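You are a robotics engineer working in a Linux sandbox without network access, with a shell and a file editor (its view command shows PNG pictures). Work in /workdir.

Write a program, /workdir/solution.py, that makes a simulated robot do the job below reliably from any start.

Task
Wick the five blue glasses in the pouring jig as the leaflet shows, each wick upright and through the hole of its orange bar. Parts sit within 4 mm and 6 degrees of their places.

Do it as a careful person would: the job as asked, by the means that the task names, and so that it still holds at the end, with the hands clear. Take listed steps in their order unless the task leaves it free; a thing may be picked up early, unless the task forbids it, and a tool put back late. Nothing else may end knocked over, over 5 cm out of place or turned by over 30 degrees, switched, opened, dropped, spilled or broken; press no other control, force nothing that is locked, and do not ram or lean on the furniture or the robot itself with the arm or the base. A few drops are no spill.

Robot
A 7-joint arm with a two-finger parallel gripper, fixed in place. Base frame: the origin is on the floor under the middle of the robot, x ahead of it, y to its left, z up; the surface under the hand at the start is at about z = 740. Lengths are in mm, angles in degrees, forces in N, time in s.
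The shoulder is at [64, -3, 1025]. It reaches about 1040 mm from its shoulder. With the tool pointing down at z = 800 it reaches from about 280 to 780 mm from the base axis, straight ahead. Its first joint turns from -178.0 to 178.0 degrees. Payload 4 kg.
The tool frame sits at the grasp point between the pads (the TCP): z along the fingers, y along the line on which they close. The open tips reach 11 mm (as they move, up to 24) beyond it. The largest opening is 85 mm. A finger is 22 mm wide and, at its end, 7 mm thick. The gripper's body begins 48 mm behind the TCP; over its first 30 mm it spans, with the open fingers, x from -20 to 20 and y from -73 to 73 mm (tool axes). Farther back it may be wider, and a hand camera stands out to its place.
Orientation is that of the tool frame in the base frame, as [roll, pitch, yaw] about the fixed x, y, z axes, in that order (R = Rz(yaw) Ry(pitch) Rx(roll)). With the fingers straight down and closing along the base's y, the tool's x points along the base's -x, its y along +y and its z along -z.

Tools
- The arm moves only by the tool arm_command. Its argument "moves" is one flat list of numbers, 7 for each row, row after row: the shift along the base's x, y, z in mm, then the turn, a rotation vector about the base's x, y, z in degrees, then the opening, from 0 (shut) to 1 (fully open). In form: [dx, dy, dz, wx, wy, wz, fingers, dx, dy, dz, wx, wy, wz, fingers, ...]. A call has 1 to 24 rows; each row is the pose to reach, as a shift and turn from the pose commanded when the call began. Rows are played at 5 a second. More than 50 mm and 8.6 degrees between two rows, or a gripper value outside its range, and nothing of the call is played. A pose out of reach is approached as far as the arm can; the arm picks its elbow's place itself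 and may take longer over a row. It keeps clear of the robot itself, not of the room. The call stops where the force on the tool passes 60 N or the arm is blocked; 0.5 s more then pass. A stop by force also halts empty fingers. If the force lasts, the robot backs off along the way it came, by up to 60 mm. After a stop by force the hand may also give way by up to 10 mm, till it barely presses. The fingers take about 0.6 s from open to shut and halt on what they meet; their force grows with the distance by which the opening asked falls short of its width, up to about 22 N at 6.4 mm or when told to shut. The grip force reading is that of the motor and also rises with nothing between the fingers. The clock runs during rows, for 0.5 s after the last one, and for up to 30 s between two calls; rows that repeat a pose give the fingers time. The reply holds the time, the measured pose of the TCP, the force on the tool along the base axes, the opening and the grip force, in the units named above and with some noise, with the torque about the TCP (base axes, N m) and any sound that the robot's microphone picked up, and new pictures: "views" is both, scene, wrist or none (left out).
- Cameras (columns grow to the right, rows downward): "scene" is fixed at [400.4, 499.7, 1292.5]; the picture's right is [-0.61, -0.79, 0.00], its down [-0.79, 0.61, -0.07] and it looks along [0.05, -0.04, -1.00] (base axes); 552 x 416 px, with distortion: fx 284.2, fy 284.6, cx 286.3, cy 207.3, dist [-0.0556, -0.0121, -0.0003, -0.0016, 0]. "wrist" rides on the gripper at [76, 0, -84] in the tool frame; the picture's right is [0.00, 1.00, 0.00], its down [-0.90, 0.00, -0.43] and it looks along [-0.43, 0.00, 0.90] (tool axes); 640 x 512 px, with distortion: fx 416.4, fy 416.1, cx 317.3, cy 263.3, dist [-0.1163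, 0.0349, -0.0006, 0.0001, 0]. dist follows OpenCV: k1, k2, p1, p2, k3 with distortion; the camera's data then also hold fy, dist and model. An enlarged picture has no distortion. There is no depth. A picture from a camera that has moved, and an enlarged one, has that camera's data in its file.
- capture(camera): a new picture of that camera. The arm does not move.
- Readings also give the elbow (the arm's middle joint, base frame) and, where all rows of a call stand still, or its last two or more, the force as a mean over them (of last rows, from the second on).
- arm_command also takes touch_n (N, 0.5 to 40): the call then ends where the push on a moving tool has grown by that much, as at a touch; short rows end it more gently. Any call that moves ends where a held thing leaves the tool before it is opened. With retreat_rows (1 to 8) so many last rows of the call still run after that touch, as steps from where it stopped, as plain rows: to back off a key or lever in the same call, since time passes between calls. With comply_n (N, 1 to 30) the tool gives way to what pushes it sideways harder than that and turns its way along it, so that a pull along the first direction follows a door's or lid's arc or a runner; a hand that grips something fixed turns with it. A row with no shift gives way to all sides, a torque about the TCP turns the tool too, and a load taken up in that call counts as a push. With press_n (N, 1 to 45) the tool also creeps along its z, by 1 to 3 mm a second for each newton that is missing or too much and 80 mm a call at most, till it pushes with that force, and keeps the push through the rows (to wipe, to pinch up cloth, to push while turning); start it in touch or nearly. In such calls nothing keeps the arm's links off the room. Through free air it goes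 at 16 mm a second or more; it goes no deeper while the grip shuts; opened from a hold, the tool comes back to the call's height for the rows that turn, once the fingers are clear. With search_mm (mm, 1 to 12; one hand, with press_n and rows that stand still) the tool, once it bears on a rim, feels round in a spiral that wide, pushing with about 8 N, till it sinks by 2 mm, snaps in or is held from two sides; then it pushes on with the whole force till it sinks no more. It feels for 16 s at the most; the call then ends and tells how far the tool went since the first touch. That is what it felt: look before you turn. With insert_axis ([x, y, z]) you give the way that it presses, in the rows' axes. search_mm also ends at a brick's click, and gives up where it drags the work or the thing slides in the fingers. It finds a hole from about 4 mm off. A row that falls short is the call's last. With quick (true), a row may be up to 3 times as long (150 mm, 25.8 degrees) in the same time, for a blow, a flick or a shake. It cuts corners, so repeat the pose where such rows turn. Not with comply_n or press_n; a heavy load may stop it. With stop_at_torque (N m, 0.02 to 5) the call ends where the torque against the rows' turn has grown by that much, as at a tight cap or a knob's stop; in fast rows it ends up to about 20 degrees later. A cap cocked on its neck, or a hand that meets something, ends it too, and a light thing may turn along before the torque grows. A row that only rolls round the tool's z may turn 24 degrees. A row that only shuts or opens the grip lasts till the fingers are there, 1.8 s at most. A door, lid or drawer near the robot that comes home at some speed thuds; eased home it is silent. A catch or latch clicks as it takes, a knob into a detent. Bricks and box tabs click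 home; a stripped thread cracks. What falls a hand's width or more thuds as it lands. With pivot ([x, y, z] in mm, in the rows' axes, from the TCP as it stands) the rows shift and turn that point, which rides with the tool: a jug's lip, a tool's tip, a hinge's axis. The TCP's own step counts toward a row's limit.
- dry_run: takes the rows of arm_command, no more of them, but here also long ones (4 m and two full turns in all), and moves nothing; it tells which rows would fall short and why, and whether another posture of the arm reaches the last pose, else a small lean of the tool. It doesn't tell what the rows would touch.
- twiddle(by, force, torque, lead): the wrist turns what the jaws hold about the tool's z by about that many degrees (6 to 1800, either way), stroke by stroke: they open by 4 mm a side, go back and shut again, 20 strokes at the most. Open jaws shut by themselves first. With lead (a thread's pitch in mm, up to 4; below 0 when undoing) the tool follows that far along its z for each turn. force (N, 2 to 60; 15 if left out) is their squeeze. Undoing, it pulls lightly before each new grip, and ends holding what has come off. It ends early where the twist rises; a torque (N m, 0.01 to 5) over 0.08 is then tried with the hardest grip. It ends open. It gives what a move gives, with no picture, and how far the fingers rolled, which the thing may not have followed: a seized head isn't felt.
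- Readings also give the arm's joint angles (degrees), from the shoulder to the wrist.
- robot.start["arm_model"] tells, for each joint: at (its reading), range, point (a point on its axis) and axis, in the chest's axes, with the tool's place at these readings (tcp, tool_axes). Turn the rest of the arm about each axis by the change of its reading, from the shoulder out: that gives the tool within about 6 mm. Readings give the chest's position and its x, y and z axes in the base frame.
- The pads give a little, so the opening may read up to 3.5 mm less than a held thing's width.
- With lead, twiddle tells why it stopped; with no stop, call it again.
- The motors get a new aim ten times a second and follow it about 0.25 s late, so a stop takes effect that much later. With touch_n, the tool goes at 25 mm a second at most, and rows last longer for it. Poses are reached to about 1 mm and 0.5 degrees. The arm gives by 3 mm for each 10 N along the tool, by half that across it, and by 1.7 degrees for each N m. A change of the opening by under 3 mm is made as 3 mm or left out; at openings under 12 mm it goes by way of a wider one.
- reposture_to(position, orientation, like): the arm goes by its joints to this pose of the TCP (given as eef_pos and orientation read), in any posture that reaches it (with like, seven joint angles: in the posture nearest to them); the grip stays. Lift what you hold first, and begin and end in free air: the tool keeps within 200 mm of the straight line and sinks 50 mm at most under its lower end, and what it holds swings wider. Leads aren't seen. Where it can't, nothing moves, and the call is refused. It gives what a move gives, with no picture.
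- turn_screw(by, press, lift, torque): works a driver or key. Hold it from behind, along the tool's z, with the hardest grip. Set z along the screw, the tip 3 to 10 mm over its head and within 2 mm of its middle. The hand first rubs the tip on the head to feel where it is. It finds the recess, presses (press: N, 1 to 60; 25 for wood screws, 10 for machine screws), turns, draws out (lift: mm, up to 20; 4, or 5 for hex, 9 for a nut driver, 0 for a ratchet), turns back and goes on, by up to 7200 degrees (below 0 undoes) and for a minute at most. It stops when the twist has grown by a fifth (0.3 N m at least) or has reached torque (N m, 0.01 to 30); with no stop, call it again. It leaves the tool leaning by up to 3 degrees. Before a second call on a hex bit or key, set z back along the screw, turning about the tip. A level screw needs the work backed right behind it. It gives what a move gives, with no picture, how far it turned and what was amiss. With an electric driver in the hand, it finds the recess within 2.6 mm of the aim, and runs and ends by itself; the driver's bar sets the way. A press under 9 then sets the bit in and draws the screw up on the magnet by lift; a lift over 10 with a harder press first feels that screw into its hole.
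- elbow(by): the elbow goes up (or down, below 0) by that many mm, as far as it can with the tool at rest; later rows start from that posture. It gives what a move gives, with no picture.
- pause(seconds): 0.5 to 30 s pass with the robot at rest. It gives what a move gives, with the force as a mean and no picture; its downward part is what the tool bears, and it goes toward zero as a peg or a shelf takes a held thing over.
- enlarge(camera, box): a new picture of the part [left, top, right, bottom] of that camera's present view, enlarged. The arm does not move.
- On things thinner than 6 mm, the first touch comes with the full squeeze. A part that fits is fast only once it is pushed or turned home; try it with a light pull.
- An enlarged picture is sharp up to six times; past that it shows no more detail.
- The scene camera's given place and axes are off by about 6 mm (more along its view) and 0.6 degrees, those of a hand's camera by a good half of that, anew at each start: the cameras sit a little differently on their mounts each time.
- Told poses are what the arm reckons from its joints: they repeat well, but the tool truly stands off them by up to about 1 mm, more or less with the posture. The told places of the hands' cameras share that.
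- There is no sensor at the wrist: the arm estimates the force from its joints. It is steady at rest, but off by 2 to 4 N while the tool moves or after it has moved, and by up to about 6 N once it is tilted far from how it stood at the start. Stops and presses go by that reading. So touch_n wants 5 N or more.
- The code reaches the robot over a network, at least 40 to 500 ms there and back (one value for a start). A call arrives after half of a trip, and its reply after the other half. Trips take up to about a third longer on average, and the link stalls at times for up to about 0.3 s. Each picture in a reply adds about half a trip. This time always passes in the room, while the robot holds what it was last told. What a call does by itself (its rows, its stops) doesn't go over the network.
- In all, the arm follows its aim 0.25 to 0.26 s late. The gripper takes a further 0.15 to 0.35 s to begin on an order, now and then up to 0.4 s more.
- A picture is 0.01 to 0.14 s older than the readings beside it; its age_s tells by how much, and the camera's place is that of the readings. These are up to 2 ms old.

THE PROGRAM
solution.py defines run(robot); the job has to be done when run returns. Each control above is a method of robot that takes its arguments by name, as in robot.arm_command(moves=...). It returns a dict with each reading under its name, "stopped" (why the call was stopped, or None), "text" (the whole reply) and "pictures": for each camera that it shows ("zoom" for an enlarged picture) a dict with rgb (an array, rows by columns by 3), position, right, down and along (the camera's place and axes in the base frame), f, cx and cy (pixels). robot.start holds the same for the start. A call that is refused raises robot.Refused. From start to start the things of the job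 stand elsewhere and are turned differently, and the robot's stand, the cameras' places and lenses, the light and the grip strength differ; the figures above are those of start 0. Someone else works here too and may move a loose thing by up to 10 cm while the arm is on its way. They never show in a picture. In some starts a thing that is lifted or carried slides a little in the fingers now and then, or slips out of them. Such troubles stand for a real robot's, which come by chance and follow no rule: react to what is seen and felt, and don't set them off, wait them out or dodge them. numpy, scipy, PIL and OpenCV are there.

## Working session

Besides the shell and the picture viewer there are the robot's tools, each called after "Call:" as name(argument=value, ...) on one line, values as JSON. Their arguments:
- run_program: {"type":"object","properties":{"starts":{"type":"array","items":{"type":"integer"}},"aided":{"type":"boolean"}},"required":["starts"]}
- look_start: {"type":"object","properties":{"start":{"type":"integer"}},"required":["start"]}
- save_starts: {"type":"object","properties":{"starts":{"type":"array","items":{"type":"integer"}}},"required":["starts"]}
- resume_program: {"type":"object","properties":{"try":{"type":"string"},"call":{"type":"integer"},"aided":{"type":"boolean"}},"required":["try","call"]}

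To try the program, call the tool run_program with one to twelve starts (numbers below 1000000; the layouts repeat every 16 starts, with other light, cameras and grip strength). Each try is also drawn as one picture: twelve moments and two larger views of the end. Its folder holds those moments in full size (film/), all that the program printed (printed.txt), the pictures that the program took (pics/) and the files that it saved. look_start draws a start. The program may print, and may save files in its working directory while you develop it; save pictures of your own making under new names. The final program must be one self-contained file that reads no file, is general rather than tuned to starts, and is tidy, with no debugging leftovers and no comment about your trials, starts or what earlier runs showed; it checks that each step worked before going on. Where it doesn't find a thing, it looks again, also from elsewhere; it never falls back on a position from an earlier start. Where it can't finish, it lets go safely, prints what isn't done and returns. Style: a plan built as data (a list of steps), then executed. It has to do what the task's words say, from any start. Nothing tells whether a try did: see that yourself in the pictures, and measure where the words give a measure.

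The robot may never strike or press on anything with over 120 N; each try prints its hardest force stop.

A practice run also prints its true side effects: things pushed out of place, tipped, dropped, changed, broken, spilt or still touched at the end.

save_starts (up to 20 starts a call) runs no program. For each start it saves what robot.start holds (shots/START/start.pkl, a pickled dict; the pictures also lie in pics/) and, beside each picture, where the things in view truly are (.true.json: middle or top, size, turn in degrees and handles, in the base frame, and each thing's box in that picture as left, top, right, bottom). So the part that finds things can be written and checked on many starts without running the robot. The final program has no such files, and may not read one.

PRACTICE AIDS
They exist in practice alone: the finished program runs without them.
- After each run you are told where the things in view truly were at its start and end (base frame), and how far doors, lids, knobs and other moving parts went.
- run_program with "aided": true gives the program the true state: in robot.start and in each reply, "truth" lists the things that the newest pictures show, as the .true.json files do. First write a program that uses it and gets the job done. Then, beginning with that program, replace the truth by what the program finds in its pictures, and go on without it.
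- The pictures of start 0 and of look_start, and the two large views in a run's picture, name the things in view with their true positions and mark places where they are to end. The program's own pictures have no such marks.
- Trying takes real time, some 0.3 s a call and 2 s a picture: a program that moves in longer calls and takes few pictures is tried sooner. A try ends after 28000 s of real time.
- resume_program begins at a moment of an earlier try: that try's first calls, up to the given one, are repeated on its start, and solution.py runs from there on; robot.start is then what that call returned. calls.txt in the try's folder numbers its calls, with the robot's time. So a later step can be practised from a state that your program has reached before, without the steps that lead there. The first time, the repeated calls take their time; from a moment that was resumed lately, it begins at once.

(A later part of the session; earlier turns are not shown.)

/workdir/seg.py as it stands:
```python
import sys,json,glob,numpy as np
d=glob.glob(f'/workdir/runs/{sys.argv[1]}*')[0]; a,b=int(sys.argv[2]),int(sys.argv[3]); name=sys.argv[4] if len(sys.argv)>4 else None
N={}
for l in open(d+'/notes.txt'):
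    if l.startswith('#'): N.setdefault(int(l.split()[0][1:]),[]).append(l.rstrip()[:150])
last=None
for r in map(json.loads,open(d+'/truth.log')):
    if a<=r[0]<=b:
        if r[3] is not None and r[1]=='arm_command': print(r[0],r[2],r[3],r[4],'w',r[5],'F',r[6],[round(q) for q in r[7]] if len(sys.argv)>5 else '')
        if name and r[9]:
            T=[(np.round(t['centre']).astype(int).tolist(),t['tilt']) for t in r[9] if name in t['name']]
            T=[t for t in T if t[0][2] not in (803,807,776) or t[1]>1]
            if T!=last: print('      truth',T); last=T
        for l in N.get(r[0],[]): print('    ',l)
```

Call:
run_program(starts=[264,265,266,267,268,269,270,271], aided=true)

```text
start 264: the program ran to its end; ended at 1546 s after 702 calls; force stops 0; side effects: none; picture: runs/020_start264/film.png
truly, at the start (base frame, mm): blue flower glass middle [310.0, 372.0, 770.0], turned 134.0 degrees; centring bar middle [429.0, 299.0, 747.0], turned -116.0 degrees; blue flower glass middle [379.0, 660.0, 770.0], turned -51.0 degrees; centring bar middle [394.0, 416.0, 747.0], turned -72.0 degrees; blue flower glass middle [220.0, 546.0, 770.0], turned 24.0 degrees; long wick middle [753.0, 145.0, 794.0], turned -45.0 degrees; centring bar middle [470.0, 366.0, 747.0], turned 12.0 degrees; blue flower glass middle [344.0, 514.0, 770.0], turned 169.0 degrees; long wick middle [783.0, 175.0, 794.0], turned -45.0 degrees; centring bar middle [545.0, 268.0, 747.0], turned 6.0 degrees; blue flower glass middle [292.0, 616.0, 770.0], turned 167.0 degrees; long wick middle [812.0, 205.0, 794.0], turned -45.0 degrees; matchbox middle [21.0, 601.0, 758.0], turned -45.0 degrees; sealed scent vial middle [78.0, 672.0, 771.0], turned -45.0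 degrees; tin lid middle [-82.0, 626.0, 746.0], turned -45.0 degrees; candle tin middle [-14.0, 693.0, 760.0], turned -45.0 degrees
truly, at the end (base frame, mm): blue flower glass middle [668.0, 273.0, 776.0], turned -45.0 degrees; long wick middle [667.0, 272.0, 803.0], turned 15.0 degrees; centring bar middle [668.0, 272.0, 807.0], turned 135.0 degrees; blue flower glass middle [455.0, 486.0, 776.0], turned -135.0 degrees; long wick middle [456.0, 485.0, 803.0], turned 108.0 degrees; centring bar middle [455.0, 485.0, 807.0], turned -45.0 degrees; blue flower glass middle [561.0, 380.0, 776.0], turned -45.0 degrees; long wick middle [614.0, 326.0, 803.0], turned -98.0 degrees; centring bar middle [561.0, 379.0, 807.0], turned -45.0 degrees; blue flower glass middle [615.0, 325.0, 776.0], turned 135.0 degrees; long wick middle [562.0, 378.0, 803.0], turned 42.0 degrees; centring bar middle [615.0, 325.0, 807.0], turned -45.0 degrees; blue flower glass middle [509.0, 431.0, 776.0], turned 0.0 degrees; long wick middle [509.0, 432.0, 803.0], turned 42.0 degrees; centring bar middle [508.0, 432.0, 807.0], turned 135.0 degrees; wicking leaflet middle [674.0, 443.0, 883.0], turned -45.0 degrees
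glass at seat 5: the held thing left the tool (injected)
wick at seat 4: the held thing left the tool (injected)
bar at seat 5: the fingers met something on the way to a bar
bar at seat 3: the held thing left the tool (injected)
Done.

start 265: the program ran to its end; ended at 1322 s after 679 calls; force stops 0; side effects: none; picture: runs/020_start265/film.png
truly, at the start (base frame, mm): blue flower glass middle [313.0, 336.0, 770.0], turned -78.0 degrees; long wick middle [764.0, -56.0, 794.0], turned -45.0 degrees; centring bar middle [540.0, 559.0, 747.0], turned -116.0 degrees; blue flower glass middle [240.0, 391.0, 770.0], turned 84.0 degrees; long wick middle [794.0, -26.0, 794.0], turned -45.0 degrees; centring bar middle [485.0, 269.0, 747.0], turned -59.0 degrees; blue flower glass middle [489.0, 413.0, 770.0], turned 147.0 degrees; long wick middle [824.0, 4.0, 794.0], turned -45.0 degrees; centring bar middle [393.0, 254.0, 747.0], turned 143.0 degrees; blue flower glass middle [393.0, 442.0, 770.0], turned 61.0 degrees; long wick middle [853.0, 34.0, 794.0], turned -45.0 degrees; centring bar middle [518.0, 146.0, 747.0], turned -55.0 degrees; blue flower glass middle [431.0, 530.0, 770.0], turned 131.0 degrees; long wick middle [883.0, 63.0, 794.0], turned -45.0 degrees; centring bar middle [709.0, 18.0, 747.0], turned -33.0 degrees; matchbox middle [92.0, 460.0, 758.0], turned -45.0 degrees
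truly, at the end (base frame, mm): blue flower glass middle [739.0, 131.0, 776.0], turned 0.0 degrees; long wick middle [739.0, 131.0, 803.0], turned -56.0 degrees; centring bar middle [579.0, 290.0, 807.0], turned 135.0 degrees; blue flower glass middle [687.0, 185.0, 776.0], turned -45.0 degrees; long wick middle [526.0, 343.0, 803.0], turned -120.0 degrees; centring bar middle [525.0, 343.0, 807.0], turned -45.0 degrees; blue flower glass middle [632.0, 237.0, 776.0], turned -45.0 degrees; long wick middle [685.0, 184.0, 803.0], turned -3.0 degrees; centring bar middle [739.0, 131.0, 807.0], turned -45.0 degrees; blue flower glass middle [580.0, 290.0, 776.0], turned -90.0 degrees; long wick middle [632.0, 238.0, 803.0], turned -114.0 degrees; centring bar middle [686.0, 184.0, 807.0], turned 135.0 degrees; blue flower glass middle [526.0, 343.0, 776.0], turned -90.0 degrees; long wick middle [580.0, 290.0, 803.0], turned 74.0 degrees; centring bar middle [632.0, 237.0, 807.0], turned 135.0 degrees; wicking leaflet middle [755.0, 330.0, 883.0], turned -42.0 degrees
glass at seat 4: the held thing left the tool (injected)
wick at seat 4: stopped in row 9: the held thing left the tool; the commanded pose is now the measured one
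wick at seat 2: stopped in row 19: the held thing left the tool; the commanded pose is now the measured one
wick at seat 1: no part for this step is within reach
bar at seat 3: the held thing left the tool (injected)
Done.

start 266: the program ran to its end; ended at 1355 s after 735 calls; force stops 0; side effects: none; picture: runs/020_start266/film.png
truly, at the start (base frame, mm): blue flower glass middle [404.0, 605.0, 770.0], turned 104.0 degrees; long wick middle [658.0, 50.0, 794.0], turned -45.0 degrees; centring bar middle [488.0, 252.0, 747.0], turned -174.0 degrees; blue flower glass middle [243.0, 434.0, 770.0], turned -59.0 degrees; centring bar middle [323.0, 332.0, 747.0], turned 45.0 degrees; blue flower glass middle [403.0, 353.0, 770.0], turned -176.0 degrees; long wick middle [718.0, 110.0, 794.0], turned -45.0 degrees; centring bar middle [619.0, 136.0, 747.0], turned -111.0 degrees; blue flower glass middle [282.0, 574.0, 770.0], turned 69.0 degrees; long wick middle [747.0, 140.0, 794.0], turned -45.0 degrees; centring bar middle [710.0, 200.0, 749.0], turned -127.0 degrees; blue flower glass middle [355.0, 509.0, 770.0], turned -10.0 degrees; long wick middle [777.0, 169.0, 794.0], turned -45.0 degrees; centring bar middle [631.0, 7.0, 747.0], turned 68.0 degrees; wicking leaflet middle [637.0, 453.0, 883.0], turned -45.0 degrees
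truly, at the end (base frame, mm): blue flower glass middle [421.0, 449.0, 776.0], turned -90.0 degrees; long wick middle [634.0, 237.0, 803.0], turned -160.0 degrees; centring bar middle [527.0, 343.0, 807.0], turned -45.0 degrees; blue flower glass middle [579.0, 290.0, 776.0], turned -90.0 degrees; long wick middle [580.0, 290.0, 803.0], turned -120.0 degrees; centring bar middle [633.0, 237.0, 807.0], turned 135.0 degrees; blue flower glass middle [633.0, 238.0, 776.0], turned 135.0 degrees; long wick middle [527.0, 343.0, 803.0], turned 30.0 degrees; centring bar middle [474.0, 396.0, 807.0], turned 135.0 degrees; blue flower glass middle [474.0, 396.0, 776.0], turned -135.0 degrees; long wick middle [474.0, 396.0, 803.0], turned 62.0 degrees; centring bar middle [420.0, 450.0, 807.0], turned 135.0 degrees; blue flower glass middle [526.0, 343.0, 776.0], turned 0.0 degrees; long wick middle [420.0, 450.0, 803.0], turned 114.0 degrees; centring bar middle [580.0, 290.0, 807.0], turned 135.0 degrees; wicking leaflet middle [637.0, 453.0, 883.0], turned -45.0 degrees
glass at seat 5: the held thing left the tool (injected)
glass at seat 2: the fingers did not close on the glass
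wick at seat 5: stopped in row 6: the held thing left the tool; the commanded pose is now the measured one
wick at seat 4: stopped in row 7: the held thing left the tool; the commanded pose is now the measured one
wick at seat 2: the held thing left the tool (injected)
bar at seat 4: the held thing left the tool (injected)
bar at seat 1: stopped in row 7: the held thing left the tool; the commanded pose is now the measured one
Done.

start 267: the program ran to its end; ended at 1583 s after 698 calls; force stops 0; side effects: none; picture: runs/020_start267/film.png
truly, at the start (base frame, mm): blue flower glass middle [196.0, 528.0, 770.0], turned 28.0 degrees; long wick middle [658.0, 50.0, 794.0], turned -45.0 degrees; centring bar middle [353.0, 270.0, 747.0], turned -44.0 degrees; blue flower glass middle [332.0, 454.0, 770.0], turned -92.0 degrees; long wick middle [688.0, 80.0, 794.0], turned -45.0 degrees; centring bar middle [227.0, 438.0, 747.0], turned 79.0 degrees; blue flower glass middle [441.0, 333.0, 770.0], turned -127.0 degrees; long wick middle [718.0, 110.0, 794.0], turned -45.0 degrees; centring bar middle [533.0, 106.0, 747.0], turned 38.0 degrees; blue flower glass middle [442.0, 645.0, 770.0], turned 138.0 degrees; long wick middle [747.0, 140.0, 794.0], turned -45.0 degrees; centring bar middle [480.0, 258.0, 747.0], turned -81.0 degrees; blue flower glass middle [302.0, 667.0, 770.0], turned -123.0 degrees; long wick middle [777.0, 169.0, 794.0], turned -45.0 degrees; centring bar middle [783.0, 73.0, 747.0], turned 145.0 degrees; wicking leaflet middle [643.0, 408.0, 883.0], turned -47.0 degrees
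truly, at the end (base frame, mm): blue flower glass middle [526.0, 343.0, 776.0], turned 0.0 degrees; long wick middle [633.0, 237.0, 803.0], turned -90.0 degrees; centring bar middle [526.0, 344.0, 807.0], turned 135.0 degrees; blue flower glass middle [420.0, 449.0, 776.0], turned 135.0 degrees; long wick middle [580.0, 291.0, 803.0], turned -165.0 degrees; centring bar middle [580.0, 290.0, 807.0], turned 135.0 degrees; blue flower glass middle [633.0, 237.0, 776.0], turned 90.0 degrees; long wick middle [526.0, 344.0, 803.0], turned 45.0 degrees; centring bar middle [632.0, 236.0, 807.0], turned 135.0 degrees; blue flower glass middle [474.0, 396.0, 776.0], turned 90.0 degrees; long wick middle [474.0, 396.0, 803.0], turned 67.0 degrees; centring bar middle [420.0, 449.0, 807.0], turned -45.0 degrees; blue flower glass middle [580.0, 290.0, 776.0], turned -135.0 degrees; long wick middle [421.0, 450.0, 803.0], turned 35.0 degrees; centring bar middle [473.0, 396.0, 807.0], turned 135.0 degrees; wicking leaflet middle [643.0, 408.0, 883.0], turned -47.0 degrees
glass at seat 4: the held thing left the tool (injected)
glass at seat 4: the glass does not sit in its place
wick at seat 2: the held thing left the tool (injected)
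bar at seat 1: the held thing left the tool (injected)
Done.

start 268: the program ran to its end; ended at 1524 s after 728 calls; force stops 0; side effects: none; picture: runs/020_start268/film.png
truly, at the start (base frame, mm): blue flower glass middle [334.0, 620.0, 770.0], turned 153.0 degrees; long wick middle [658.0, 121.0, 794.0], turned -45.0 degrees; centring bar middle [521.0, 263.0, 747.0], turned 73.0 degrees; blue flower glass middle [174.0, 494.0, 770.0], turned -101.0 degrees; long wick middle [688.0, 151.0, 794.0], turned -45.0 degrees; centring bar middle [404.0, 385.0, 747.0], turned -15.0 degrees; blue flower glass middle [275.0, 680.0, 770.0], turned -118.0 degrees; long wick middle [718.0, 181.0, 794.0], turned -45.0 degrees; centring bar middle [435.0, 307.0, 747.0], turned -70.0 degrees; blue flower glass middle [324.0, 458.0, 770.0], turned 97.0 degrees; long wick middle [747.0, 210.0, 794.0], turned -45.0 degrees; centring bar middle [579.0, 169.0, 747.0], turned 147.0 degrees; blue flower glass middle [398.0, 702.0, 770.0], turned -112.0 degrees; long wick middle [777.0, 240.0, 794.0], turned -45.0 degrees; centring bar middle [685.0, 39.0, 747.0], turned -62.0 degrees
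truly, at the end (base frame, mm): blue flower glass middle [526.0, 414.0, 776.0], turned 0.0 degrees; long wick middle [633.0, 308.0, 803.0], turned -162.0 degrees; centring bar middle [420.0, 519.0, 807.0], turned 135.0 degrees; blue flower glass middle [579.0, 362.0, 776.0], turned -90.0 degrees; long wick middle [579.0, 362.0, 803.0], turned -130.0 degrees; centring bar middle [579.0, 361.0, 807.0], turned -45.0 degrees; blue flower glass middle [473.0, 468.0, 776.0], turned -90.0 degrees; long wick middle [526.0, 414.0, 803.0], turned -102.0 degrees; centring bar middle [632.0, 308.0, 807.0], turned 135.0 degrees; blue flower glass middle [633.0, 308.0, 776.0], turned 45.0 degrees; long wick middle [473.0, 467.0, 803.0], turned 49.0 degrees; centring bar middle [474.0, 467.0, 807.0], turned -45.0 degrees; blue flower glass middle [420.0, 520.0, 776.0], turned -179.0 degrees; long wick middle [420.0, 520.0, 803.0], turned -6.0 degrees; centring bar middle [526.0, 414.0, 807.0], turned -45.0 degrees; wicking leaflet middle [632.0, 504.0, 883.0], turned -50.0 degrees
glass at seat 2: the held thing left the tool (injected)
wick at seat 1: the held thing left the tool (injected)
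wick at seat 1: the wick does not sit in its place
bar at seat 4: the held thing left the tool (injected)
bar at seat 2: the bar is not as it was seen
Done.

start 269: the program ran to its end; ended at 1090 s after 611 calls; force stops 0; side effects: none; picture: runs/020_start269/film.png
truly, at the start (base frame, mm): blue flower glass middle [291.0, 452.0, 770.0], turned 23.0 degrees; long wick middle [729.0, 50.0, 794.0], turned -45.0 degrees; centring bar middle [421.0, 500.0, 747.0], turned 138.0 degrees; blue flower glass middle [472.0, 243.0, 770.0], turned 24.0 degrees; long wick middle [759.0, 80.0, 794.0], turned -45.0 degrees; centring bar middle [355.0, 379.0, 747.0], turned 146.0 degrees; blue flower glass middle [234.0, 534.0, 770.0], turned -99.0 degrees; long wick middle [788.0, 110.0, 794.0], turned -45.0 degrees; centring bar middle [639.0, 75.0, 747.0], turned -90.0 degrees; blue flower glass middle [415.0, 588.0, 770.0], turned 38.0 degrees; long wick middle [818.0, 140.0, 794.0], turned -45.0 degrees; centring bar middle [448.0, 334.0, 747.0], turned -51.0 degrees; blue flower glass middle [452.0, 706.0, 770.0], turned 10.0 degrees; long wick middle [848.0, 169.0, 794.0], turned -45.0 degrees; centring bar middle [631.0, 199.0, 747.0], turned -66.0 degrees; matchbox middle [56.0, 566.0, 758.0], turned -45.0 degrees
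truly, at the end (base frame, mm): blue flower glass middle [651.0, 290.0, 776.0], turned -135.0 degrees; long wick middle [704.0, 238.0, 803.0], turned -60.0 degrees; centring bar middle [650.0, 291.0, 807.0], turned 135.0 degrees; blue flower glass middle [704.0, 238.0, 776.0], turned 90.0 degrees; long wick middle [650.0, 291.0, 803.0], turned -87.0 degrees; centring bar middle [491.0, 449.0, 807.0], turned -45.0 degrees; blue flower glass middle [597.0, 343.0, 776.0], turned -135.0 degrees; long wick middle [597.0, 343.0, 803.0], turned 18.0 degrees; centring bar middle [544.0, 396.0, 807.0], turned 135.0 degrees; blue flower glass middle [544.0, 396.0, 776.0], turned 45.0 degrees; long wick middle [544.0, 396.0, 803.0], turned -53.0 degrees; centring bar middle [703.0, 237.0, 807.0], turned -45.0 degrees; blue flower glass middle [490.0, 450.0, 776.0], turned -90.0 degrees; long wick middle [491.0, 449.0, 803.0], turned -56.0 degrees; centring bar middle [597.0, 342.0, 807.0], turned -45.0 degrees; wicking leaflet middle [711.0, 433.0, 883.0], turned -42.0 degrees
glass at seat 5: the held thing left the tool (injected)
wick at seat 5: the held thing left the tool (injected)
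bar at seat 5: the held thing left the tool (injected)
bar at seat 3: the bar is not as it was seen
bar at seat 1: the fingers did not close on the bar
Done.

start 270: the program ran to its end; ended at 1502 s after 716 calls; force stops 0; side effects: none; picture: runs/020_start270/film.png
truly, at the start (base frame, mm): blue flower glass middle [334.0, 569.0, 770.0], turned -3.0 degrees; long wick middle [694.0, 15.0, 794.0], turned -45.0 degrees; centring bar middle [462.0, 609.0, 747.0], turned -120.0 degrees; blue flower glass middle [267.0, 405.0, 770.0], turned 114.0 degrees; long wick middle [723.0, 45.0, 794.0], turned -45.0 degrees; centring bar middle [365.0, 491.0, 747.0], turned 143.0 degrees; blue flower glass middle [379.0, 270.0, 770.0], turned 152.0 degrees; long wick middle [753.0, 75.0, 794.0], turned -45.0 degrees; centring bar middle [473.0, 250.0, 747.0], turned -6.0 degrees; blue flower glass middle [195.0, 528.0, 770.0], turned -1.0 degrees; long wick middle [783.0, 104.0, 794.0], turned -45.0 degrees; centring bar middle [550.0, 178.0, 747.0], turned 122.0 degrees; blue flower glass middle [379.0, 384.0, 770.0], turned -53.0 degrees; long wick middle [812.0, 134.0, 794.0], turned -45.0 degrees; centring bar middle [576.0, 105.0, 747.0], turned 124.0 degrees; wicking leaflet middle [654.0, 403.0, 883.0], turned -45.0 degrees
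truly, at the end (base frame, mm): blue flower glass middle [561.0, 308.0, 776.0], turned -180.0 degrees; long wick middle [668.0, 201.0, 803.0], turned -165.0 degrees; centring bar middle [509.0, 362.0, 807.0], turned -45.0 degrees; blue flower glass middle [456.0, 414.0, 776.0], turned -45.0 degrees; long wick middle [615.0, 255.0, 803.0], turned -165.0 degrees; centring bar middle [616.0, 255.0, 807.0], turned 135.0 degrees; blue flower glass middle [668.0, 202.0, 776.0], turned 0.0 degrees; long wick middle [562.0, 308.0, 803.0], turned -117.0 degrees; centring bar middle [562.0, 309.0, 807.0], turned 135.0 degrees; blue flower glass middle [508.0, 361.0, 776.0], turned 0.0 degrees; long wick middle [509.0, 361.0, 803.0], turned -117.0 degrees; centring bar middle [456.0, 413.0, 807.0], turned -45.0 degrees; blue flower glass middle [615.0, 255.0, 776.0], turned -90.0 degrees; long wick middle [455.0, 413.0, 803.0], turned 164.0 degrees; centring bar middle [668.0, 202.0, 807.0], turned -45.0 degrees; wicking leaflet middle [654.0, 403.0, 883.0], turned -45.0 degrees
glass at seat 5: the glass is not as it was seen
glass at seat 3: the held thing left the tool (injected)
glass at seat 3: the glass does not sit in its place
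glass at seat 3: the glass is not as it was seen
wick at seat 1: the held thing left the tool (injected)
wick at seat 1: the wick does not sit in its place
bar at seat 1: the held thing left the tool (injected)
Done.

start 271: the program ran to its end; ended at 958 s after 479 calls; force stops 0; side effects: none; picture: runs/020_start271/film.png
truly, at the start (base frame, mm): blue flower glass middle [259.0, 361.0, 770.0], turned 131.0 degrees; long wick middle [729.0, -20.0, 794.0], turned -45.0 degrees; centring bar middle [342.0, 475.0, 747.0], turned 149.0 degrees; blue flower glass middle [284.0, 547.0, 770.0], turned 16.0 degrees; long wick middle [759.0, 9.0, 794.0], turned -45.0 degrees; centring bar middle [430.0, 226.0, 747.0], turned -35.0 degrees; blue flower glass middle [557.0, 231.0, 770.0], turned -85.0 degrees; long wick middle [788.0, 39.0, 794.0], turned -45.0 degrees; centring bar middle [579.0, 139.0, 747.0], turned 126.0 degrees; blue flower glass middle [386.0, 387.0, 770.0], turned -48.0 degrees; long wick middle [818.0, 69.0, 794.0], turned -45.0 degrees; centring bar middle [673.0, 41.0, 747.0], turned 93.0 degrees; blue flower glass middle [425.0, 528.0, 770.0], turned -45.0 degrees; long wick middle [848.0, 99.0, 794.0], turned -45.0 degrees; centring bar middle [405.0, 291.0, 747.0], turned 141.0 degrees; wicking leaflet middle [669.0, 377.0, 883.0], turned -44.0 degrees
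truly, at the end (base frame, mm): blue flower glass middle [597.0, 272.0, 776.0], turned -45.0 degrees; long wick middle [704.0, 166.0, 803.0], turned -27.0 degrees; centring bar middle [597.0, 272.0, 807.0], turned 135.0 degrees; blue flower glass middle [492.0, 379.0, 776.0], turned -45.0 degrees; long wick middle [652.0, 219.0, 803.0], turned -114.0 degrees; centring bar middle [704.0, 166.0, 807.0], turned 135.0 degrees; blue flower glass middle [704.0, 166.0, 776.0], turned -135.0 degrees; long wick middle [597.0, 273.0, 803.0], turned -112.0 degrees; centring bar middle [579.0, 139.0, 747.0], turned 126.0 degrees; blue flower glass middle [652.0, 220.0, 776.0], turned -135.0 degrees; long wick middle [544.0, 325.0, 803.0], turned -63.0 degrees; centring bar middle [493.0, 267.0, 747.0], turned 85.0 degrees; blue flower glass middle [545.0, 325.0, 776.0], turned 90.0 degrees; long wick middle [492.0, 377.0, 803.0], turned -144.0 degrees; centring bar middle [651.0, 219.0, 807.0], turned -45.0 degrees; wicking leaflet middle [669.0, 377.0, 883.0], turned -44.0 degrees
glass at seat 4: the held thing left the tool (injected)
wick at seat 3: the held thing left the tool (injected)
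wick at seat 1: stopped in row 8: the held thing left the tool; the commanded pose is now the measured one
bar at seat 2: the held thing left the tool (injected)
bar at seat 2: 459.136635110126 is not a number from -400 to 400
bar at seat 2: 459.11745926253275 is not a number from -400 to 400
bar at seat 2: 459.11745926253275 is not a number from -400 to 400
bar at seat 2: 459.09239786472403 is not a number from -400 to 400
bar at seat 2: 459.16169639354575 is not a number from -400 to 400
bar at seat 2: 459.16169639354575 is not a number from -400 to 400
bar at seat 2: 459.11745926253275 is not a number from -400 to 400
Not done: bar at seat 2; bar at seat 1; look over seat 1; look over seat 2; look over seat 3; look over seat 4; look over seat 5; take the hand away
```

```bash
cd /workdir; python rep.py 020_start271 2>/dev/null | cut -c1-150 | tail -32; python seg.py 020_start271 432 479 none j | cut -c1-170
```

```text
   #56 t121 HUNT glass -105.64 4 [426.1 356.6 740.0|0.0 -0.0 84.3] 0.84
   #72 t154 EXAMINE glass 5 [425.6 356.6 740.0|-0.0 -0.0 -6.0] 0.96
   #95 t208 put glass [353.0 367.7 740.5|-0.0 0.0 134.9] -2.47
   #112 t245 elbow 32.52 6.72 [-0.1 -0.4 -0.3|0.1 0.1 -0.1]
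   #131 held glass [ 3.7  1.7  1.3  1.  -3.6 -0.1] 0.95  err [-0.7  0.2 -0.6] tilt 3.7/4 dyaw 0.0
   #134 t288 elbow 29.96 6.26 [0.0 -0.4 -0.5|0.1 -0.0 0.1]
   #156 t331 elbow 30.22 4.92 [-0.2 -0.2 -0.3|-0.3 -0.0 0.3]
   #195 held wick [ 16.1   6.5 -12.3   7.3 -11.7  -0.7] 0.71  err [  6.4   0.3 -14.4] tilt 13.8/0 dyaw 0.0
   #241 t494 INJECT wick lower [-1.0, -0.0, 35.0]
   #241 t494 PRINT wick at seat 3: the held thing left the tool (injected)
   #275 held wick [-0.5  0.4 -0.4  0.   0.  -0. ] 0.65  err [ 0.1  0.  -0.2] tilt 0.1/0 dyaw -0.0
   #297 t601 STOP stopped in row 8: the held thing left the tool; the commanded pose is now the measured one
   #297 t601 PRINT wick at seat 1: stopped in row 8: the held thing left the tool; the commanded pose is now the measured one
   #308 t619 HUNT wick 294.50 4 [780.6 30.2 751.0|0.0 0.0 -114.3] 0.92
   #324 t653 EXAMINE wick 5 [780.1 30.5 751.5|0.0 0.0 169.9] 0.87
   #356 held wick [ 0.   0.2 -0.   0.  -0.   0. ] 0.47  err [-0.8  0.3  1.8] tilt 0.2/0 dyaw -0.0
   #380 t772 elbow 59.68 8.78 [-0.1 0.7 -0.0|-0.1 0.1 -0.2]
   #403 held bar [-0.4  1.7  0.2 10.1  1.2  0.9] 0.76  err [0.1 0.3 0.6] tilt 10.2/0 dyaw 0.7
   #431 t875 elbow 21.24 4.14 [-0.1 -0.1 0.3|-0.0 0.1 0.0]
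   #444 t900 INJECT bar carry [-75.0, -52.0, 136.0]
   #444 t900 PRINT bar at seat 2: the held thing left the tool (injected)
   #454 t917 HUNT bar -75.04 4 [493.8 267.3 740.0|0.0 0.0 -5.2] 0.78
   #464 t942 PRINT bar at seat 2: 459.136635110126 is not a number from -400 to 400
   #465 t944 PRINT bar at seat 2: 459.11745926253275 is not a number from -400 to 400
   #466 t945 PRINT bar at seat 2: 459.11745926253275 is not a number from -400 to 400
   #467 t947 PRINT bar at seat 2: 459.09239786472403 is not a number from -400 to 400
   #468 t948 PRINT bar at seat 2: 459.16169639354575 is not a number from -400 to 400
   #469 t950 PRINT bar at seat 2: 459.16169639354575 is not a number from -400 to 400
   #470 t952 PRINT bar at seat 2: 459.11745926253275 is not a number from -400 to 400
   #472 t958 elbow 105.73 4.73 [-0.5 0.6 0.4|-0.2 0.0 0.2]
   #472 t958 PRINT Not done: bar at seat 2; bar at seat 1; look over seat 1; look over seat 2; look over seat 3; look over seat 4; look over seat 5; t
   #472 t958 real time 806.36 cpu 103.53
      truth []
     #433 t875 inspect bar [0.2 0.6 -0.0|-0.0 -0.0 0.2] 0.97 [0.1 -1.5 -46.0|0.2 1.2 -90.0] 0.84
434 881.4 [673.7, 40.9, 826.7] [179.9, -0.1, 93.2] w 85.2 F [-1.6, -0.3, 0.5] [6, 53, 4, 64, -4, 63, 92]
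     #436 t881 sight bar [673.5 42.0 740.0|0.0 -0.0 3.0] 1.00
437 883.7 [673.4, 42.0, 826.8] [179.9, -0.1, 93.2] w 85.2 F [-1.7, 0.2, 0.5] [6, 53, 4, 65, -4, 63, 92]
438 887.3 [673.2, 41.8, 756.1] [179.9, -0.1, 93.2] w 85.2 F [-1.1, -0.4, 1.1] [5, 58, 4, 67, -4, 55, 92]
439 889.5 [673.2, 41.9, 757.3] [179.9, -0.1, 93.2] w 76.0 F [-2.2, 0.5, 2.6] [5, 58, 4, 67, -4, 55, 92]
     #439 t890 grip bar [673.2 41.9 757.3|179.9 -0.1 93.2] 76.00
440 892.2 [673.0, 41.8, 826.8] [-179.8, 0.0, 93.2] w 76.0 F [-2.1, -1.4, -0.8] [5, 53, 3, 64, -3, 63, 91]
     #442 t892 held bar [0.2 -0.2 -0.9|0.0 -0.0 -0.0] 1.00 [673.1 41.6 808.9|0.0 0.2 3.2] 76.00
443 896.4 [527.5, 163.5, 826.9] [-180.0, 0.1, 93.1] w 76.0 F [-1.4, 1.1, -0.2] [22, 39, 4, 94, -3, 47, 77]
444 900.1 [508.2, 288.6, 894.0] [-179.7, 0.0, 110.6] w 85.2 F [-1.9, -0.2, -0.6] [32, 38, 0, 81, 0, 61, 78]
     #444 t900 INJECT bar carry [-75.0, -52.0, 136.0]
     #444 t900 PRINT bar at seat 2: the held thing left the tool (injected)
445 901.4 [507.9, 288.7, 893.6] [-179.7, 0.0, 110.6] w 85.2 F [-2.0, -0.2, -0.6] [32, 38, 0, 81, 0, 61, 78]
446 904.2 [508.2, 288.7, 962.6] [-179.9, 0.0, 110.5] w 85.2 F [-1.1, -1.3, 0.3] [33, 34, 1, 75, -1, 71, 78]
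447 907.9 [403.1, 367.4, 1060.5] [179.8, -24.8, 44.9] w 85.2 F [0.4, 0.7, 0.7] [62, 10, 17, 98, -3, 47, 1]
449 910.9 [375.1, 240.5, 1060.6] [179.8, -24.8, 45.0] w 85.2 F [-0.1, 0.5, 0.9] [55, -5, 19, 114, -3, 46, 12]
451 913.7 [459.4, 155.1, 1060.7] [179.8, -24.8, 45.0] w 85.2 F [0.0, -0.5, -1.2] [44, 2, 34, 108, -19, 51, 44]
453 916.8 [586.9, 184.2, 1060.2] [179.8, -24.8, 45.0] w 85.2 F [-1.1, -0.5, 0.3] [37, 21, 36, 86, -33, 60, 53]
     #454 t917 HUNT bar -75.04 4 [493.8 267.3 740.0|0.0 0.0 -5.2] 0.78
455 925.8 [457.0, 304.6, 933.8] [179.6, 0.0, 134.9] w 85.2 F [-1.9, -2.9, 0.8] [48, 32, 17, 86, -10, 64, 106]
458 930.0 [510.2, 173.9, 915.8] [179.7, -45.0, 99.9] w 85.2 F [-0.8, 2.6, 2.6] [1, 39, 10, 96, -52, 72, 136]
461 934.5 [483.5, 257.1, 940.0] [179.8, -19.9, 45.0] w 85.2 F [-0.8, -0.8, 0.2] [62, 24, 46, 108, -39, 42, 51]
464 942.0 [400.1, 284.4, 915.9] [-180.0, -44.8, -10.1] w 85.2 F [0.7, -1.3, -0.9] [108, 100, 130, 124, -80, 84, 6]
     #464 t942 PRINT bar at seat 2: 459.136635110126 is not a number from -400 to 400
465 943.6 [400.1, 284.3, 915.8] [-180.0, -44.8, -10.1] w 85.2 F [0.7, -1.4, -0.8] [108, 100, 130, 124, -80, 84, 6]
     #465 t944 PRINT bar at seat 2: 459.11745926253275 is not a number from -400 to 400
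466 945.2 [400.1, 284.3, 915.8] [-180.0, -44.8, -10.1] w 85.2 F [0.7, -1.3, -0.9] [108, 100, 130, 124, -80, 84, 6]
     #466 t945 PRINT bar at seat 2: 459.11745926253275 is not a number from -400 to 400
467 946.9 [400.1, 284.4, 915.8] [-180.0, -44.8, -10.1] w 85.2 F [0.7, -1.2, -0.9] [108, 100, 130, 124, -80, 84, 6]
     #467 t947 PRINT bar at seat 2: 459.09239786472403 is not a number from -400 to 400
468 948.5 [400.1, 284.3, 915.9] [-180.0, -44.8, -10.1] w 85.2 F [0.7, -1.2, -0.9] [108, 100, 130, 124, -80, 84, 6]
     #468 t948 PRINT bar at seat 2: 459.16169639354575 is not a number from -400 to 400
469 950.1 [400.1, 284.3, 915.9] [-180.0, -44.8, -10.1] w 85.2 F [0.6, -1.3, -0.8] [108, 100, 130, 124, -80, 84, 6]
     #469 t950 PRINT bar at seat 2: 459.16169639354575 is not a number from -400 to 400
470 951.7 [400.1, 284.3, 915.8] [-180.0, -44.8, -10.1] w 85.2 F [0.7, -1.2, -0.9] [108, 100, 130, 124, -80, 84, 6]
     #470 t952 PRINT bar at seat 2: 459.11745926253275 is not a number from -400 to 400
471 955.5 [505.6, 180.2, 1061.0] [179.9, -25.0, 44.9] w 85.2 F [-1.7, 1.3, -0.6] [73, 42, 106, 101, -64, 88, 81]
     #472 t958 elbow 105.73 4.73 [-0.5 0.6 0.4|-0.2 0.0 0.2]
     #472 t958 PRINT Not done: bar at seat 2; bar at seat 1; look over seat 1; look over seat 2; look over seat 3; look over seat 4; look over seat 5; take
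     #472 t958 real time 806.36 cpu 103.53
```

```bash
cd /workdir && python rep.py 020_start26 020_start270 2>/dev/null | grep -v -E "elbow [0-9][0-9]\.|held (wick|bar) \[[^]]*\] 0\.[4-7][0-9]? |real time|PRINT Done|injected" | cut -c1-140
```

```text
== 020_start264
   #26 t71 INJECT glass carry [-12.0, -91.0, 45.0]
   #37 t92 HUNT glass -11.49 4 [423.9 342.2 740.0|0.0 -0.0 119.4] 0.79
   #53 t126 EXAMINE glass 5 [424.0 341.9 740.0|-0.0 -0.0 74.3] 0.97
   #197 t435 SOUND {'heard': 'thud'}
   #197 t435 INJECT wick carry [155.0, -59.0, 80.0]
   #207 t453 HUNT wick 154.35 4 [641.9 193.9 753.5|95.0 0.0 125.6] 0.49
   #223 t490 EXAMINE wick 5 [642.5 193.8 749.6|91.6 0.0 125.7] 0.48
   #259 t579 EXAMINE wick 5 [617.1 108.4 749.9|95.0 0.0 -134.3] 0.61
   #350 t777 put wick [579.0 141.1 738.8|0.1 -0.1 165.2] -4.13
   #370 t818 EXAMINE wick 5 [579.0 141.5 740.0|0.0 0.0 63.3] 0.83
   #397 t880 PRINT bar at seat 5: the fingers met something on the way to a bar
   #471 t1036 INJECT bar carry [-74.0, -92.0, 68.0]
   #481 t1054 HUNT bar -74.42 4 [417.9 366.6 755.0|180.0 -0.0 56.3] 0.75
   #498 t1090 EXAMINE bar 5 [418.0 366.3 755.0|-180.0 -0.0 56.2] 1.00
   #537 t1172 put bar [491.1 265.5 739.4|-0.1 -0.0 -157.5] -3.62
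   #574 t1259 elbow 107.61 5.81 [0.1 0.2 -0.3|-0.1 0.0 -0.3]
   #579 t1269 put bar [597.2 159.8 739.2|-0.1 -0.1 -44.8] -3.81
   #612 t1352 elbow 124.60 5.90 [-0.6 0.7 0.2|0.0 0.1 -0.3]
   #615 t1360 put bar [400.3 355.9 752.9|-89.8 -0.1 -134.8] -2.08
   #635 t1401 EXAMINE bar 5 [399.7 356.4 752.0|-90.0 -0.0 -134.8] 1.00
   #645 t1433 put bar [405.3 350.6 739.9|-0.2 -0.1 -135.1] -3.02
   #664 t1471 EXAMINE bar 5 [404.7 351.2 740.0|-0.0 0.0 -135.0] 0.99
== 020_start265
   #49 t106 INJECT glass carry [-281.0, -131.0, 43.0]
   #59 t122 HUNT glass -280.69 4 [298.6 363.0 740.0|-0.0 -0.0 -156.8] 0.86
   #75 t153 EXAMINE glass 5 [298.5 362.8 740.0|0.0 0.0 68.1] 0.95
   #200 t391 STOP stopped in row 9: the held thing left the tool; the commanded pose is now the measured one
   #200 t391 PRINT wick at seat 4: stopped in row 9: the held thing left the tool; the commanded pose is now the measured one
   #209 t403 HUNT wick 300.58 4 [716.9 85.5 749.9|95.0 0.0 39.1] 0.45
   #223 t432 EXAMINE wick 4 [717.2 85.1 749.9|95.0 0.0 39.3] 0.76
   #304 t594 STOP stopped in row 19: the held thing left the tool; the commanded pose is now the measured one
   #304 t594 PRINT wick at seat 2: stopped in row 19: the held thing left the tool; the commanded pose is now the measured one
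   #314 t610 HUNT wick 58.73 4 [600.4 99.0 740.0|0.0 0.0 124.4] 0.61
   #330 t648 EXAMINE wick 5 [600.7 99.1 740.0|0.0 0.0 -3.1] 0.62
   #355 t693 sight wick [600.4 99.0 740.0|0.0 -0.0 0.2] 0.75
   #373 t731 PRINT wick at seat 1: no part for this step is within reach
   #396 t778 put bar [651.8 0.1 739.5|0.2 -0.1 -22.5] -3.46
   #426 t837 put wick [412.1 392.9 749.6|95.1 0.2 -89.9] -3.29
   #443 t864 EXAMINE wick 5 [410.3 391.8 749.9|95.0 0.0 -90.6] 0.63
   #451 t893 elbow 116.21 5.31 [-0.1 0.5 -0.5|0.3 -0.0 0.1]
   #454 t901 put wick [364.6 392.5 739.6|-0.1 -0.2 -134.8] -3.48
   #471 t928 EXAMINE wick 5 [364.6 392.3 740.0|0.0 0.0 -45.3] 0.76
   #474 t936 sight wick [364.5 392.4 740.0|0.0 -0.0 0.2] 0.76
   #543 t1070 INJECT bar lift [179.0, -155.0, 70.0]
   #554 t1088 HUNT bar 179.08 4 [662.7 7.4 740.0|0.0 0.0 112.9] 0.10
   #639 t1256 put bar [456.7 229.9 739.3|-0.2 0.1 -112.6] -3.72
== 020_start266
   #25 t65 INJECT glass carry [150.0, -0.0, 48.0]
   #38 t92 inspect glass [1.1 -1.2 0.0|0.0 0.0 86.4] 0.99 [0.0 0.0 7.0|0.0 0.0 -0.0] 0.00
   #38 t92 ADJUST glass 4
   #98 t194 PRINT glass at seat 2: the fingers did not close on the glass
   #167 t315 STOP stopped in row 6: the held thing left the tool; the commanded pose is now the measured one
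   #167 t315 PRINT wick at seat 5: stopped in row 6: the held thing left the tool; the commanded pose is now the measured one
   #177 t329 HUNT wick 300.81 4 [658.3 50.5 746.0|0.0 0.0 137.2] 0.88
   #192 t363 EXAMINE wick 5 [659.0 50.2 745.0|0.0 0.0 120.2] 0.88
   #243 t456 STOP stopped in row 7: the held thing left the tool; the commanded pose is now the measured one
   #243 t456 PRINT wick at seat 4: stopped in row 7: the held thing left the tool; the commanded pose is now the measured one
   #252 t467 HUNT wick 300.02 4 [687.1 80.1 746.4|0.0 0.0 -150.8] 0.90
   #269 t501 EXAMINE wick 5 [687.2 79.9 744.5|0.0 0.0 94.6] 0.88
   #340 t630 INJECT wick lift [300.0, 12.0, 74.0]
   #349 t642 HUNT wick 300.13 4 [746.4 139.7 746.8|0.0 0.0 -140.8] 0.93
   #366 t676 EXAMINE wick 5 [746.9 139.7 744.5|0.0 0.0 -163.1] 0.88
   #465 t862 INJECT bar carry [75.0, -72.0, 94.0]
   #475 t877 HUNT bar 74.62 4 [513.8 226.1 752.0|-90.0 -0.0 134.8] 0.23
   #573 held bar [-0.6 -0.2  0.1  0.  -0.  -0.1] 0.89  err [-0.2  1.5 -1.9] tilt 0.1/8 dyaw 0.4
   #577 held bar [-0.1  0.1  0.1  0.  -0.  -0.1] 0.94  err [-0.7 -0.4 -2.2] tilt 0.1/8 dyaw 0.0
   #580 t1076 put bar [562.0 124.2 739.5|-0.2 -0.1 -45.0] -3.49
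   #592 t1097 STOP stopped in row 7: the held thing left the tool; the commanded pose is now the measured one
   #592 t1097 PRINT bar at seat 1: stopped in row 7: the held thing left the tool; the commanded pose is now the measured one
   #602 t1112 HUNT bar 15.12 4 [427.4 179.8 755.0|-180.0 0.0 60.4] 0.72
   #617 t1140 EXAMINE bar 5 [428.4 180.2 755.0|-180.0 0.0 60.6] 0.95
   #649 t1204 elbow 146.55 2.45 [0.0 -0.1 0.0|-0.1 0.0 -0.1]
   #652 t1212 put bar [462.3 184.0 752.6|89.9 0.1 -157.6] -2.38
   #669 t1238 EXAMINE bar 5 [462.4 183.8 752.0|90.0 -0.0 -157.8] 1.00
   #677 t1264 elbow 104.63 3.43 [-0.0 -0.0 0.1|0.0 -0.2 -0.2]
   #680 t1271 put bar [459.9 191.2 740.1|0.1 0.1 -157.4] -2.87
   #698 t1300 EXAMINE bar 5 [460.0 190.7 740.0|0.0 0.0 -157.5] 0.98
== 020_start267
   #50 t122 INJECT glass carry [75.0, -0.0, 48.0]
   #65 t154 inspect glass [0.4 2.8 0.0|0.0 0.0 65.4] 0.36 [0.0 0.0 7.0|0.0 0.0 0.0] 0.00
   #69 t163 inspect glass [-15.0 -0.8 0.0|-0.0 -0.0 64.7] 0.34 [0.0 0.0 7.0|0.0 0.0 0.0] 0.00
   #69 t163 PRINT glass at seat 4: the glass does not sit in its place
   #100 t281 HUNT glass 0 4 [592.2 288.6 763.3|56.0 0.0 -98.2] 0.55
   #112 t313 elbow 101.65 2.75 [1.0 0.4 0.3|0.2 -0.1 0.1]
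   #117 t318 EXAMINE glass 5 [592.2 288.0 761.4|53.5 0.0 -97.2] 0.61
   #125 t347 elbow 122.84 6.54 [0.6 -0.1 -0.5|0.1 -0.1 0.3]
   #145 t384 EXAMINE glass 5 [309.7 379.9 759.5|84.0 0.0 44.6] 0.68
   #241 t588 EXAMINE glass 5 [328.7 355.3 740.0|-0.0 0.0 72.0] 0.86
   #332 t783 INJECT wick lift [300.0, 12.0, 74.0]
   #342 t800 HUNT wick 300.12 4 [746.1 139.4 746.6|0.0 -0.0 -171.3] 0.89
   #359 t837 EXAMINE wick 5 [746.6 139.3 744.2|0.0 0.0 165.7] 0.74
   #399 t924 put wick [473.0 395.9 756.0|-0.2 0.1 -90.0] 2.77
   #524 t1195 INJECT bar carry [35.0, -96.0, 69.0]
   #534 t1213 HUNT bar 34.88 4 [548.7 210.8 757.2|-180.0 -0.0 -87.5] 0.78
   #550 t1248 EXAMINE bar 5 [548.6 210.4 755.0|-180.0 -0.0 92.6] 0.85
   #582 t1324 put bar [518.8 164.9 754.0|-179.8 -0.0 157.2] -3.97
   #601 t1362 EXAMINE bar 5 [517.6 165.2 755.0|-180.0 -0.0 156.9] 0.85
   #616 t1413 elbow 105.58 5.68 [0.2 0.0 0.0|-0.1 -0.2 0.1]
   #631 t1438 EXAMINE bar 5 [513.8 170.6 752.0|-90.0 0.0 -134.8] 0.83
   #639 t1467 elbow 199.37 4.37 [0.1 -0.2 0.6|0.0 0.0 -0.2]
   #642 t1475 put bar [519.3 165.5 739.7|0.0 -0.1 0.0] -3.32
   #660 t1509 EXAMINE bar 5 [519.3 165.7 740.0|-0.0 0.0 -0.2] 0.92
== 020_start268
   #89 t184 INJECT glass lift [-366.0, 10.0, 42.0]
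   #99 t199 HUNT glass -365.72 4 [273.6 679.9 740.0|0.0 0.0 -26.8] 0.89
   #116 t237 EXAMINE glass 5 [273.5 679.6 740.0|0.0 0.0 18.2] 0.96
   #270 t534 INJECT wick carry [-150.0, 0.0, 89.0]
   #294 t571 inspect wick [11.4 -0.9 -0.0|-0.0 0.0 44.8] 0.38 [0.0 0.0 0.0|0.0 0.0 0.0] 0.00
   #299 t581 inspect wick [-11.6 -0.6 -0.0|0.0 0.0 45.0] 0.50 [0.0 0.0 0.0|0.0 0.0 0.0] 0.00
   #299 t581 PRINT wick at seat 1: the wick does not sit in its place
   #329 t690 HUNT wick 0 4 [375.1 508.2 771.1|106.9 0.0 -64.1] 0.59
   #346 t724 EXAMINE wick 5 [376.5 508.4 770.7|107.5 0.0 -64.2] 0.64
   #373 t784 EXAMINE wick 5 [265.8 517.2 749.9|95.0 0.0 22.8] 0.63
   #397 t831 elbow 172.76 4.76 [0.2 0.2 0.4|0.1 -0.3 -0.0]
   #400 t839 put wick [285.2 470.6 739.9|0.1 0.0 -120.0] -3.08
   #417 t866 EXAMINE wick 5 [285.4 469.8 740.0|0.0 0.0 60.4] 0.86
   #471 t977 INJECT bar carry [93.0, -92.0, 69.0]
   #481 t993 HUNT bar 93.36 4 [545.9 227.9 770.5|-180.0 -0.0 105.6] 0.30
   #557 t1152 sight bar [535.4 250.9 740.0|0.0 0.0 105.2] 0.45
   #568 t1174 elbow 108.90 11.70 [-0.0 -0.1 0.3|0.1 0.2 -0.2]
   #573 t1178 EXAMINE bar 5 [538.3 254.0 747.5|0.0 -0.0 106.3] 0.73
   #573 t1178 PRINT bar at seat 2: the bar is not as it was seen
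   #604 t1295 HUNT bar 0 4 [491.0 272.4 740.0|0.0 0.0 158.4] 0.35
   #620 t1325 EXAMINE bar 5 [489.0 271.6 740.0|-0.0 -0.0 164.1] 0.29
   #629 t1345 HUNT bar -300 4 [-5.8 630.2 776.2|170.1 -13.3 -31.0] 0.13
   #637 t1361 HUNT bar 300 4 [520.2 263.0 740.0|0.0 0.0 -16.3] 0.56
   #654 t1395 EXAMINE bar 5 [520.8 262.5 740.0|0.0 0.0 -16.3] 0.71
   #672 t1421 sight bar [538.7 254.0 747.5|0.0 -0.0 106.4] 0.75
   #724 t1515 inspect bar [0.3 0.7 -0.0|-0.0 0.0 0.0] 0.97 [0.4 -2.0 -46.0|-0.2 1.6 -90.0] 0.75
== 020_start269
   #30 t67 INJECT glass lower [150.0, 0.0, 14.0]
   #42 t91 inspect glass [-0.0 -0.5 -0.0|-0.0 -0.0 85.1] 1.00 [0.0 0.0 7.0|0.0 0.0 0.0] 0.00
   #42 t91 ADJUST glass 4
   #149 t280 INJECT wick carry [150.0, -0.0, 83.0]
   #266 t482 INJECT bar carry [148.0, -16.0, 136.0]
   #276 t496 HUNT bar 148.01 4 [628.3 101.0 740.0|-0.0 0.0 -90.4] 0.19
   #323 t574 sight bar [420.9 500.2 740.0|0.0 0.0 47.8] 0.75
   #344 t612 sight bar [621.7 109.1 740.0|-0.0 0.0 33.5] 0.51
   #362 t641 EXAMINE bar 5 [622.5 111.8 763.2|166.2 9.6 36.1] 0.79
   #362 t641 PRINT bar at seat 3: the bar is not as it was seen
   #403 t712 put bar [548.0 209.5 739.2|0.1 -0.2 134.8] -3.84
   #442 t779 put bar [569.5 188.2 740.0|-0.1 -0.3 22.0] -2.88
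   #471 t840 PRINT bar at seat 1: the fingers did not close on the bar
   #490 t871 EXAMINE bar 5 [615.1 107.6 755.0|180.0 0.0 37.9] 1.00
   #525 t942 put bar [609.3 112.2 752.3|-90.0 -0.4 -135.2] -2.67
   #544 t972 EXAMINE bar 5 [609.3 112.7 752.0|-90.0 0.0 -135.4] 0.99
   #553 t998 put bar [614.8 106.2 740.0|0.1 -0.1 -157.8] -3.07
   #573 t1034 EXAMINE bar 5 [615.2 106.2 740.0|-0.0 0.0 -157.7] 1.00
== 020_start270
   #19 t53 sight glass [391.2 282.4 740.0|0.0 0.0 5.0] 0.00
   #19 t53 PRINT glass at seat 5: the glass is not as it was seen
   #80 t172 INJECT glass carry [-1.0, -0.0, 48.0]
   #97 t203 inspect glass [1.5 2.9 -0.0|0.0 -0.0 48.8] 0.18 [0.0 0.0 7.0|0.0 0.0 -0.0] 0.00
   #102 t213 inspect glass [-1.7 4.2 -0.0|-0.0 -0.0 90.9] 0.18 [0.0 0.0 7.0|0.0 0.0 -0.0] 0.00
   #102 t213 PRINT glass at seat 3: the glass does not sit in its place
   #129 t286 sight glass [448.8 268.0 740.0|0.0 -0.0 9.4] 0.34
   #146 t316 EXAMINE glass 5 [471.4 284.4 759.5|84.0 0.0 -61.5] 0.68
   #146 t316 PRINT glass at seat 3: the glass is not as it was seen
   #216 t464 put glass [378.3 235.8 760.3|83.9 -0.3 157.6] -2.18
   #233 t493 EXAMINE glass 5 [378.0 238.9 759.5|84.0 0.0 157.3] 0.70
   #264 t564 EXAMINE glass 5 [388.3 262.2 740.0|-0.0 0.0 -4.3] 0.86
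   #381 t796 INJECT wick carry [-151.0, 0.0, 94.0]
   #404 t831 inspect wick [11.0 -0.0 0.0|-0.0 0.0 44.9] 0.31 [0.0 0.0 0.0|0.0 0.0 -0.0] 0.00
   #409 t840 inspect wick [4.2 11.0 -0.0|0.0 -0.0 44.9] 0.22 [0.0 0.0 0.0|0.0 0.0 -0.0] 0.00
   #409 t840 PRINT wick at seat 1: the wick does not sit in its place
   #439 t953 HUNT wick 0 4 [469.9 373.4 760.8|0.0 0.0 -0.7] 0.83
   #456 t989 EXAMINE wick 5 [470.2 373.4 761.1|0.0 -0.0 81.2] 0.67
   #499 held wick [-0.  0.  0.  0.  0.  0.] 0.0  err [ 0.1  1.2 -0.5] tilt 0.2/0 dyaw 0.0
   #609 t1303 SOUND {'heard': 'thud'}
   #609 t1303 INJECT bar carry [-200.0, -1.0, 129.0]
   #620 t1322 HUNT bar -200.31 4 [378.2 452.9 740.0|0.0 -0.0 -77.6] 0.85
   #636 t1354 EXAMINE bar 5 [378.6 452.2 740.0|-0.0 0.0 -77.6] 0.95
   #659 t1413 put bar [315.1 444.1 739.1|-0.1 0.0 112.3] -3.93
```

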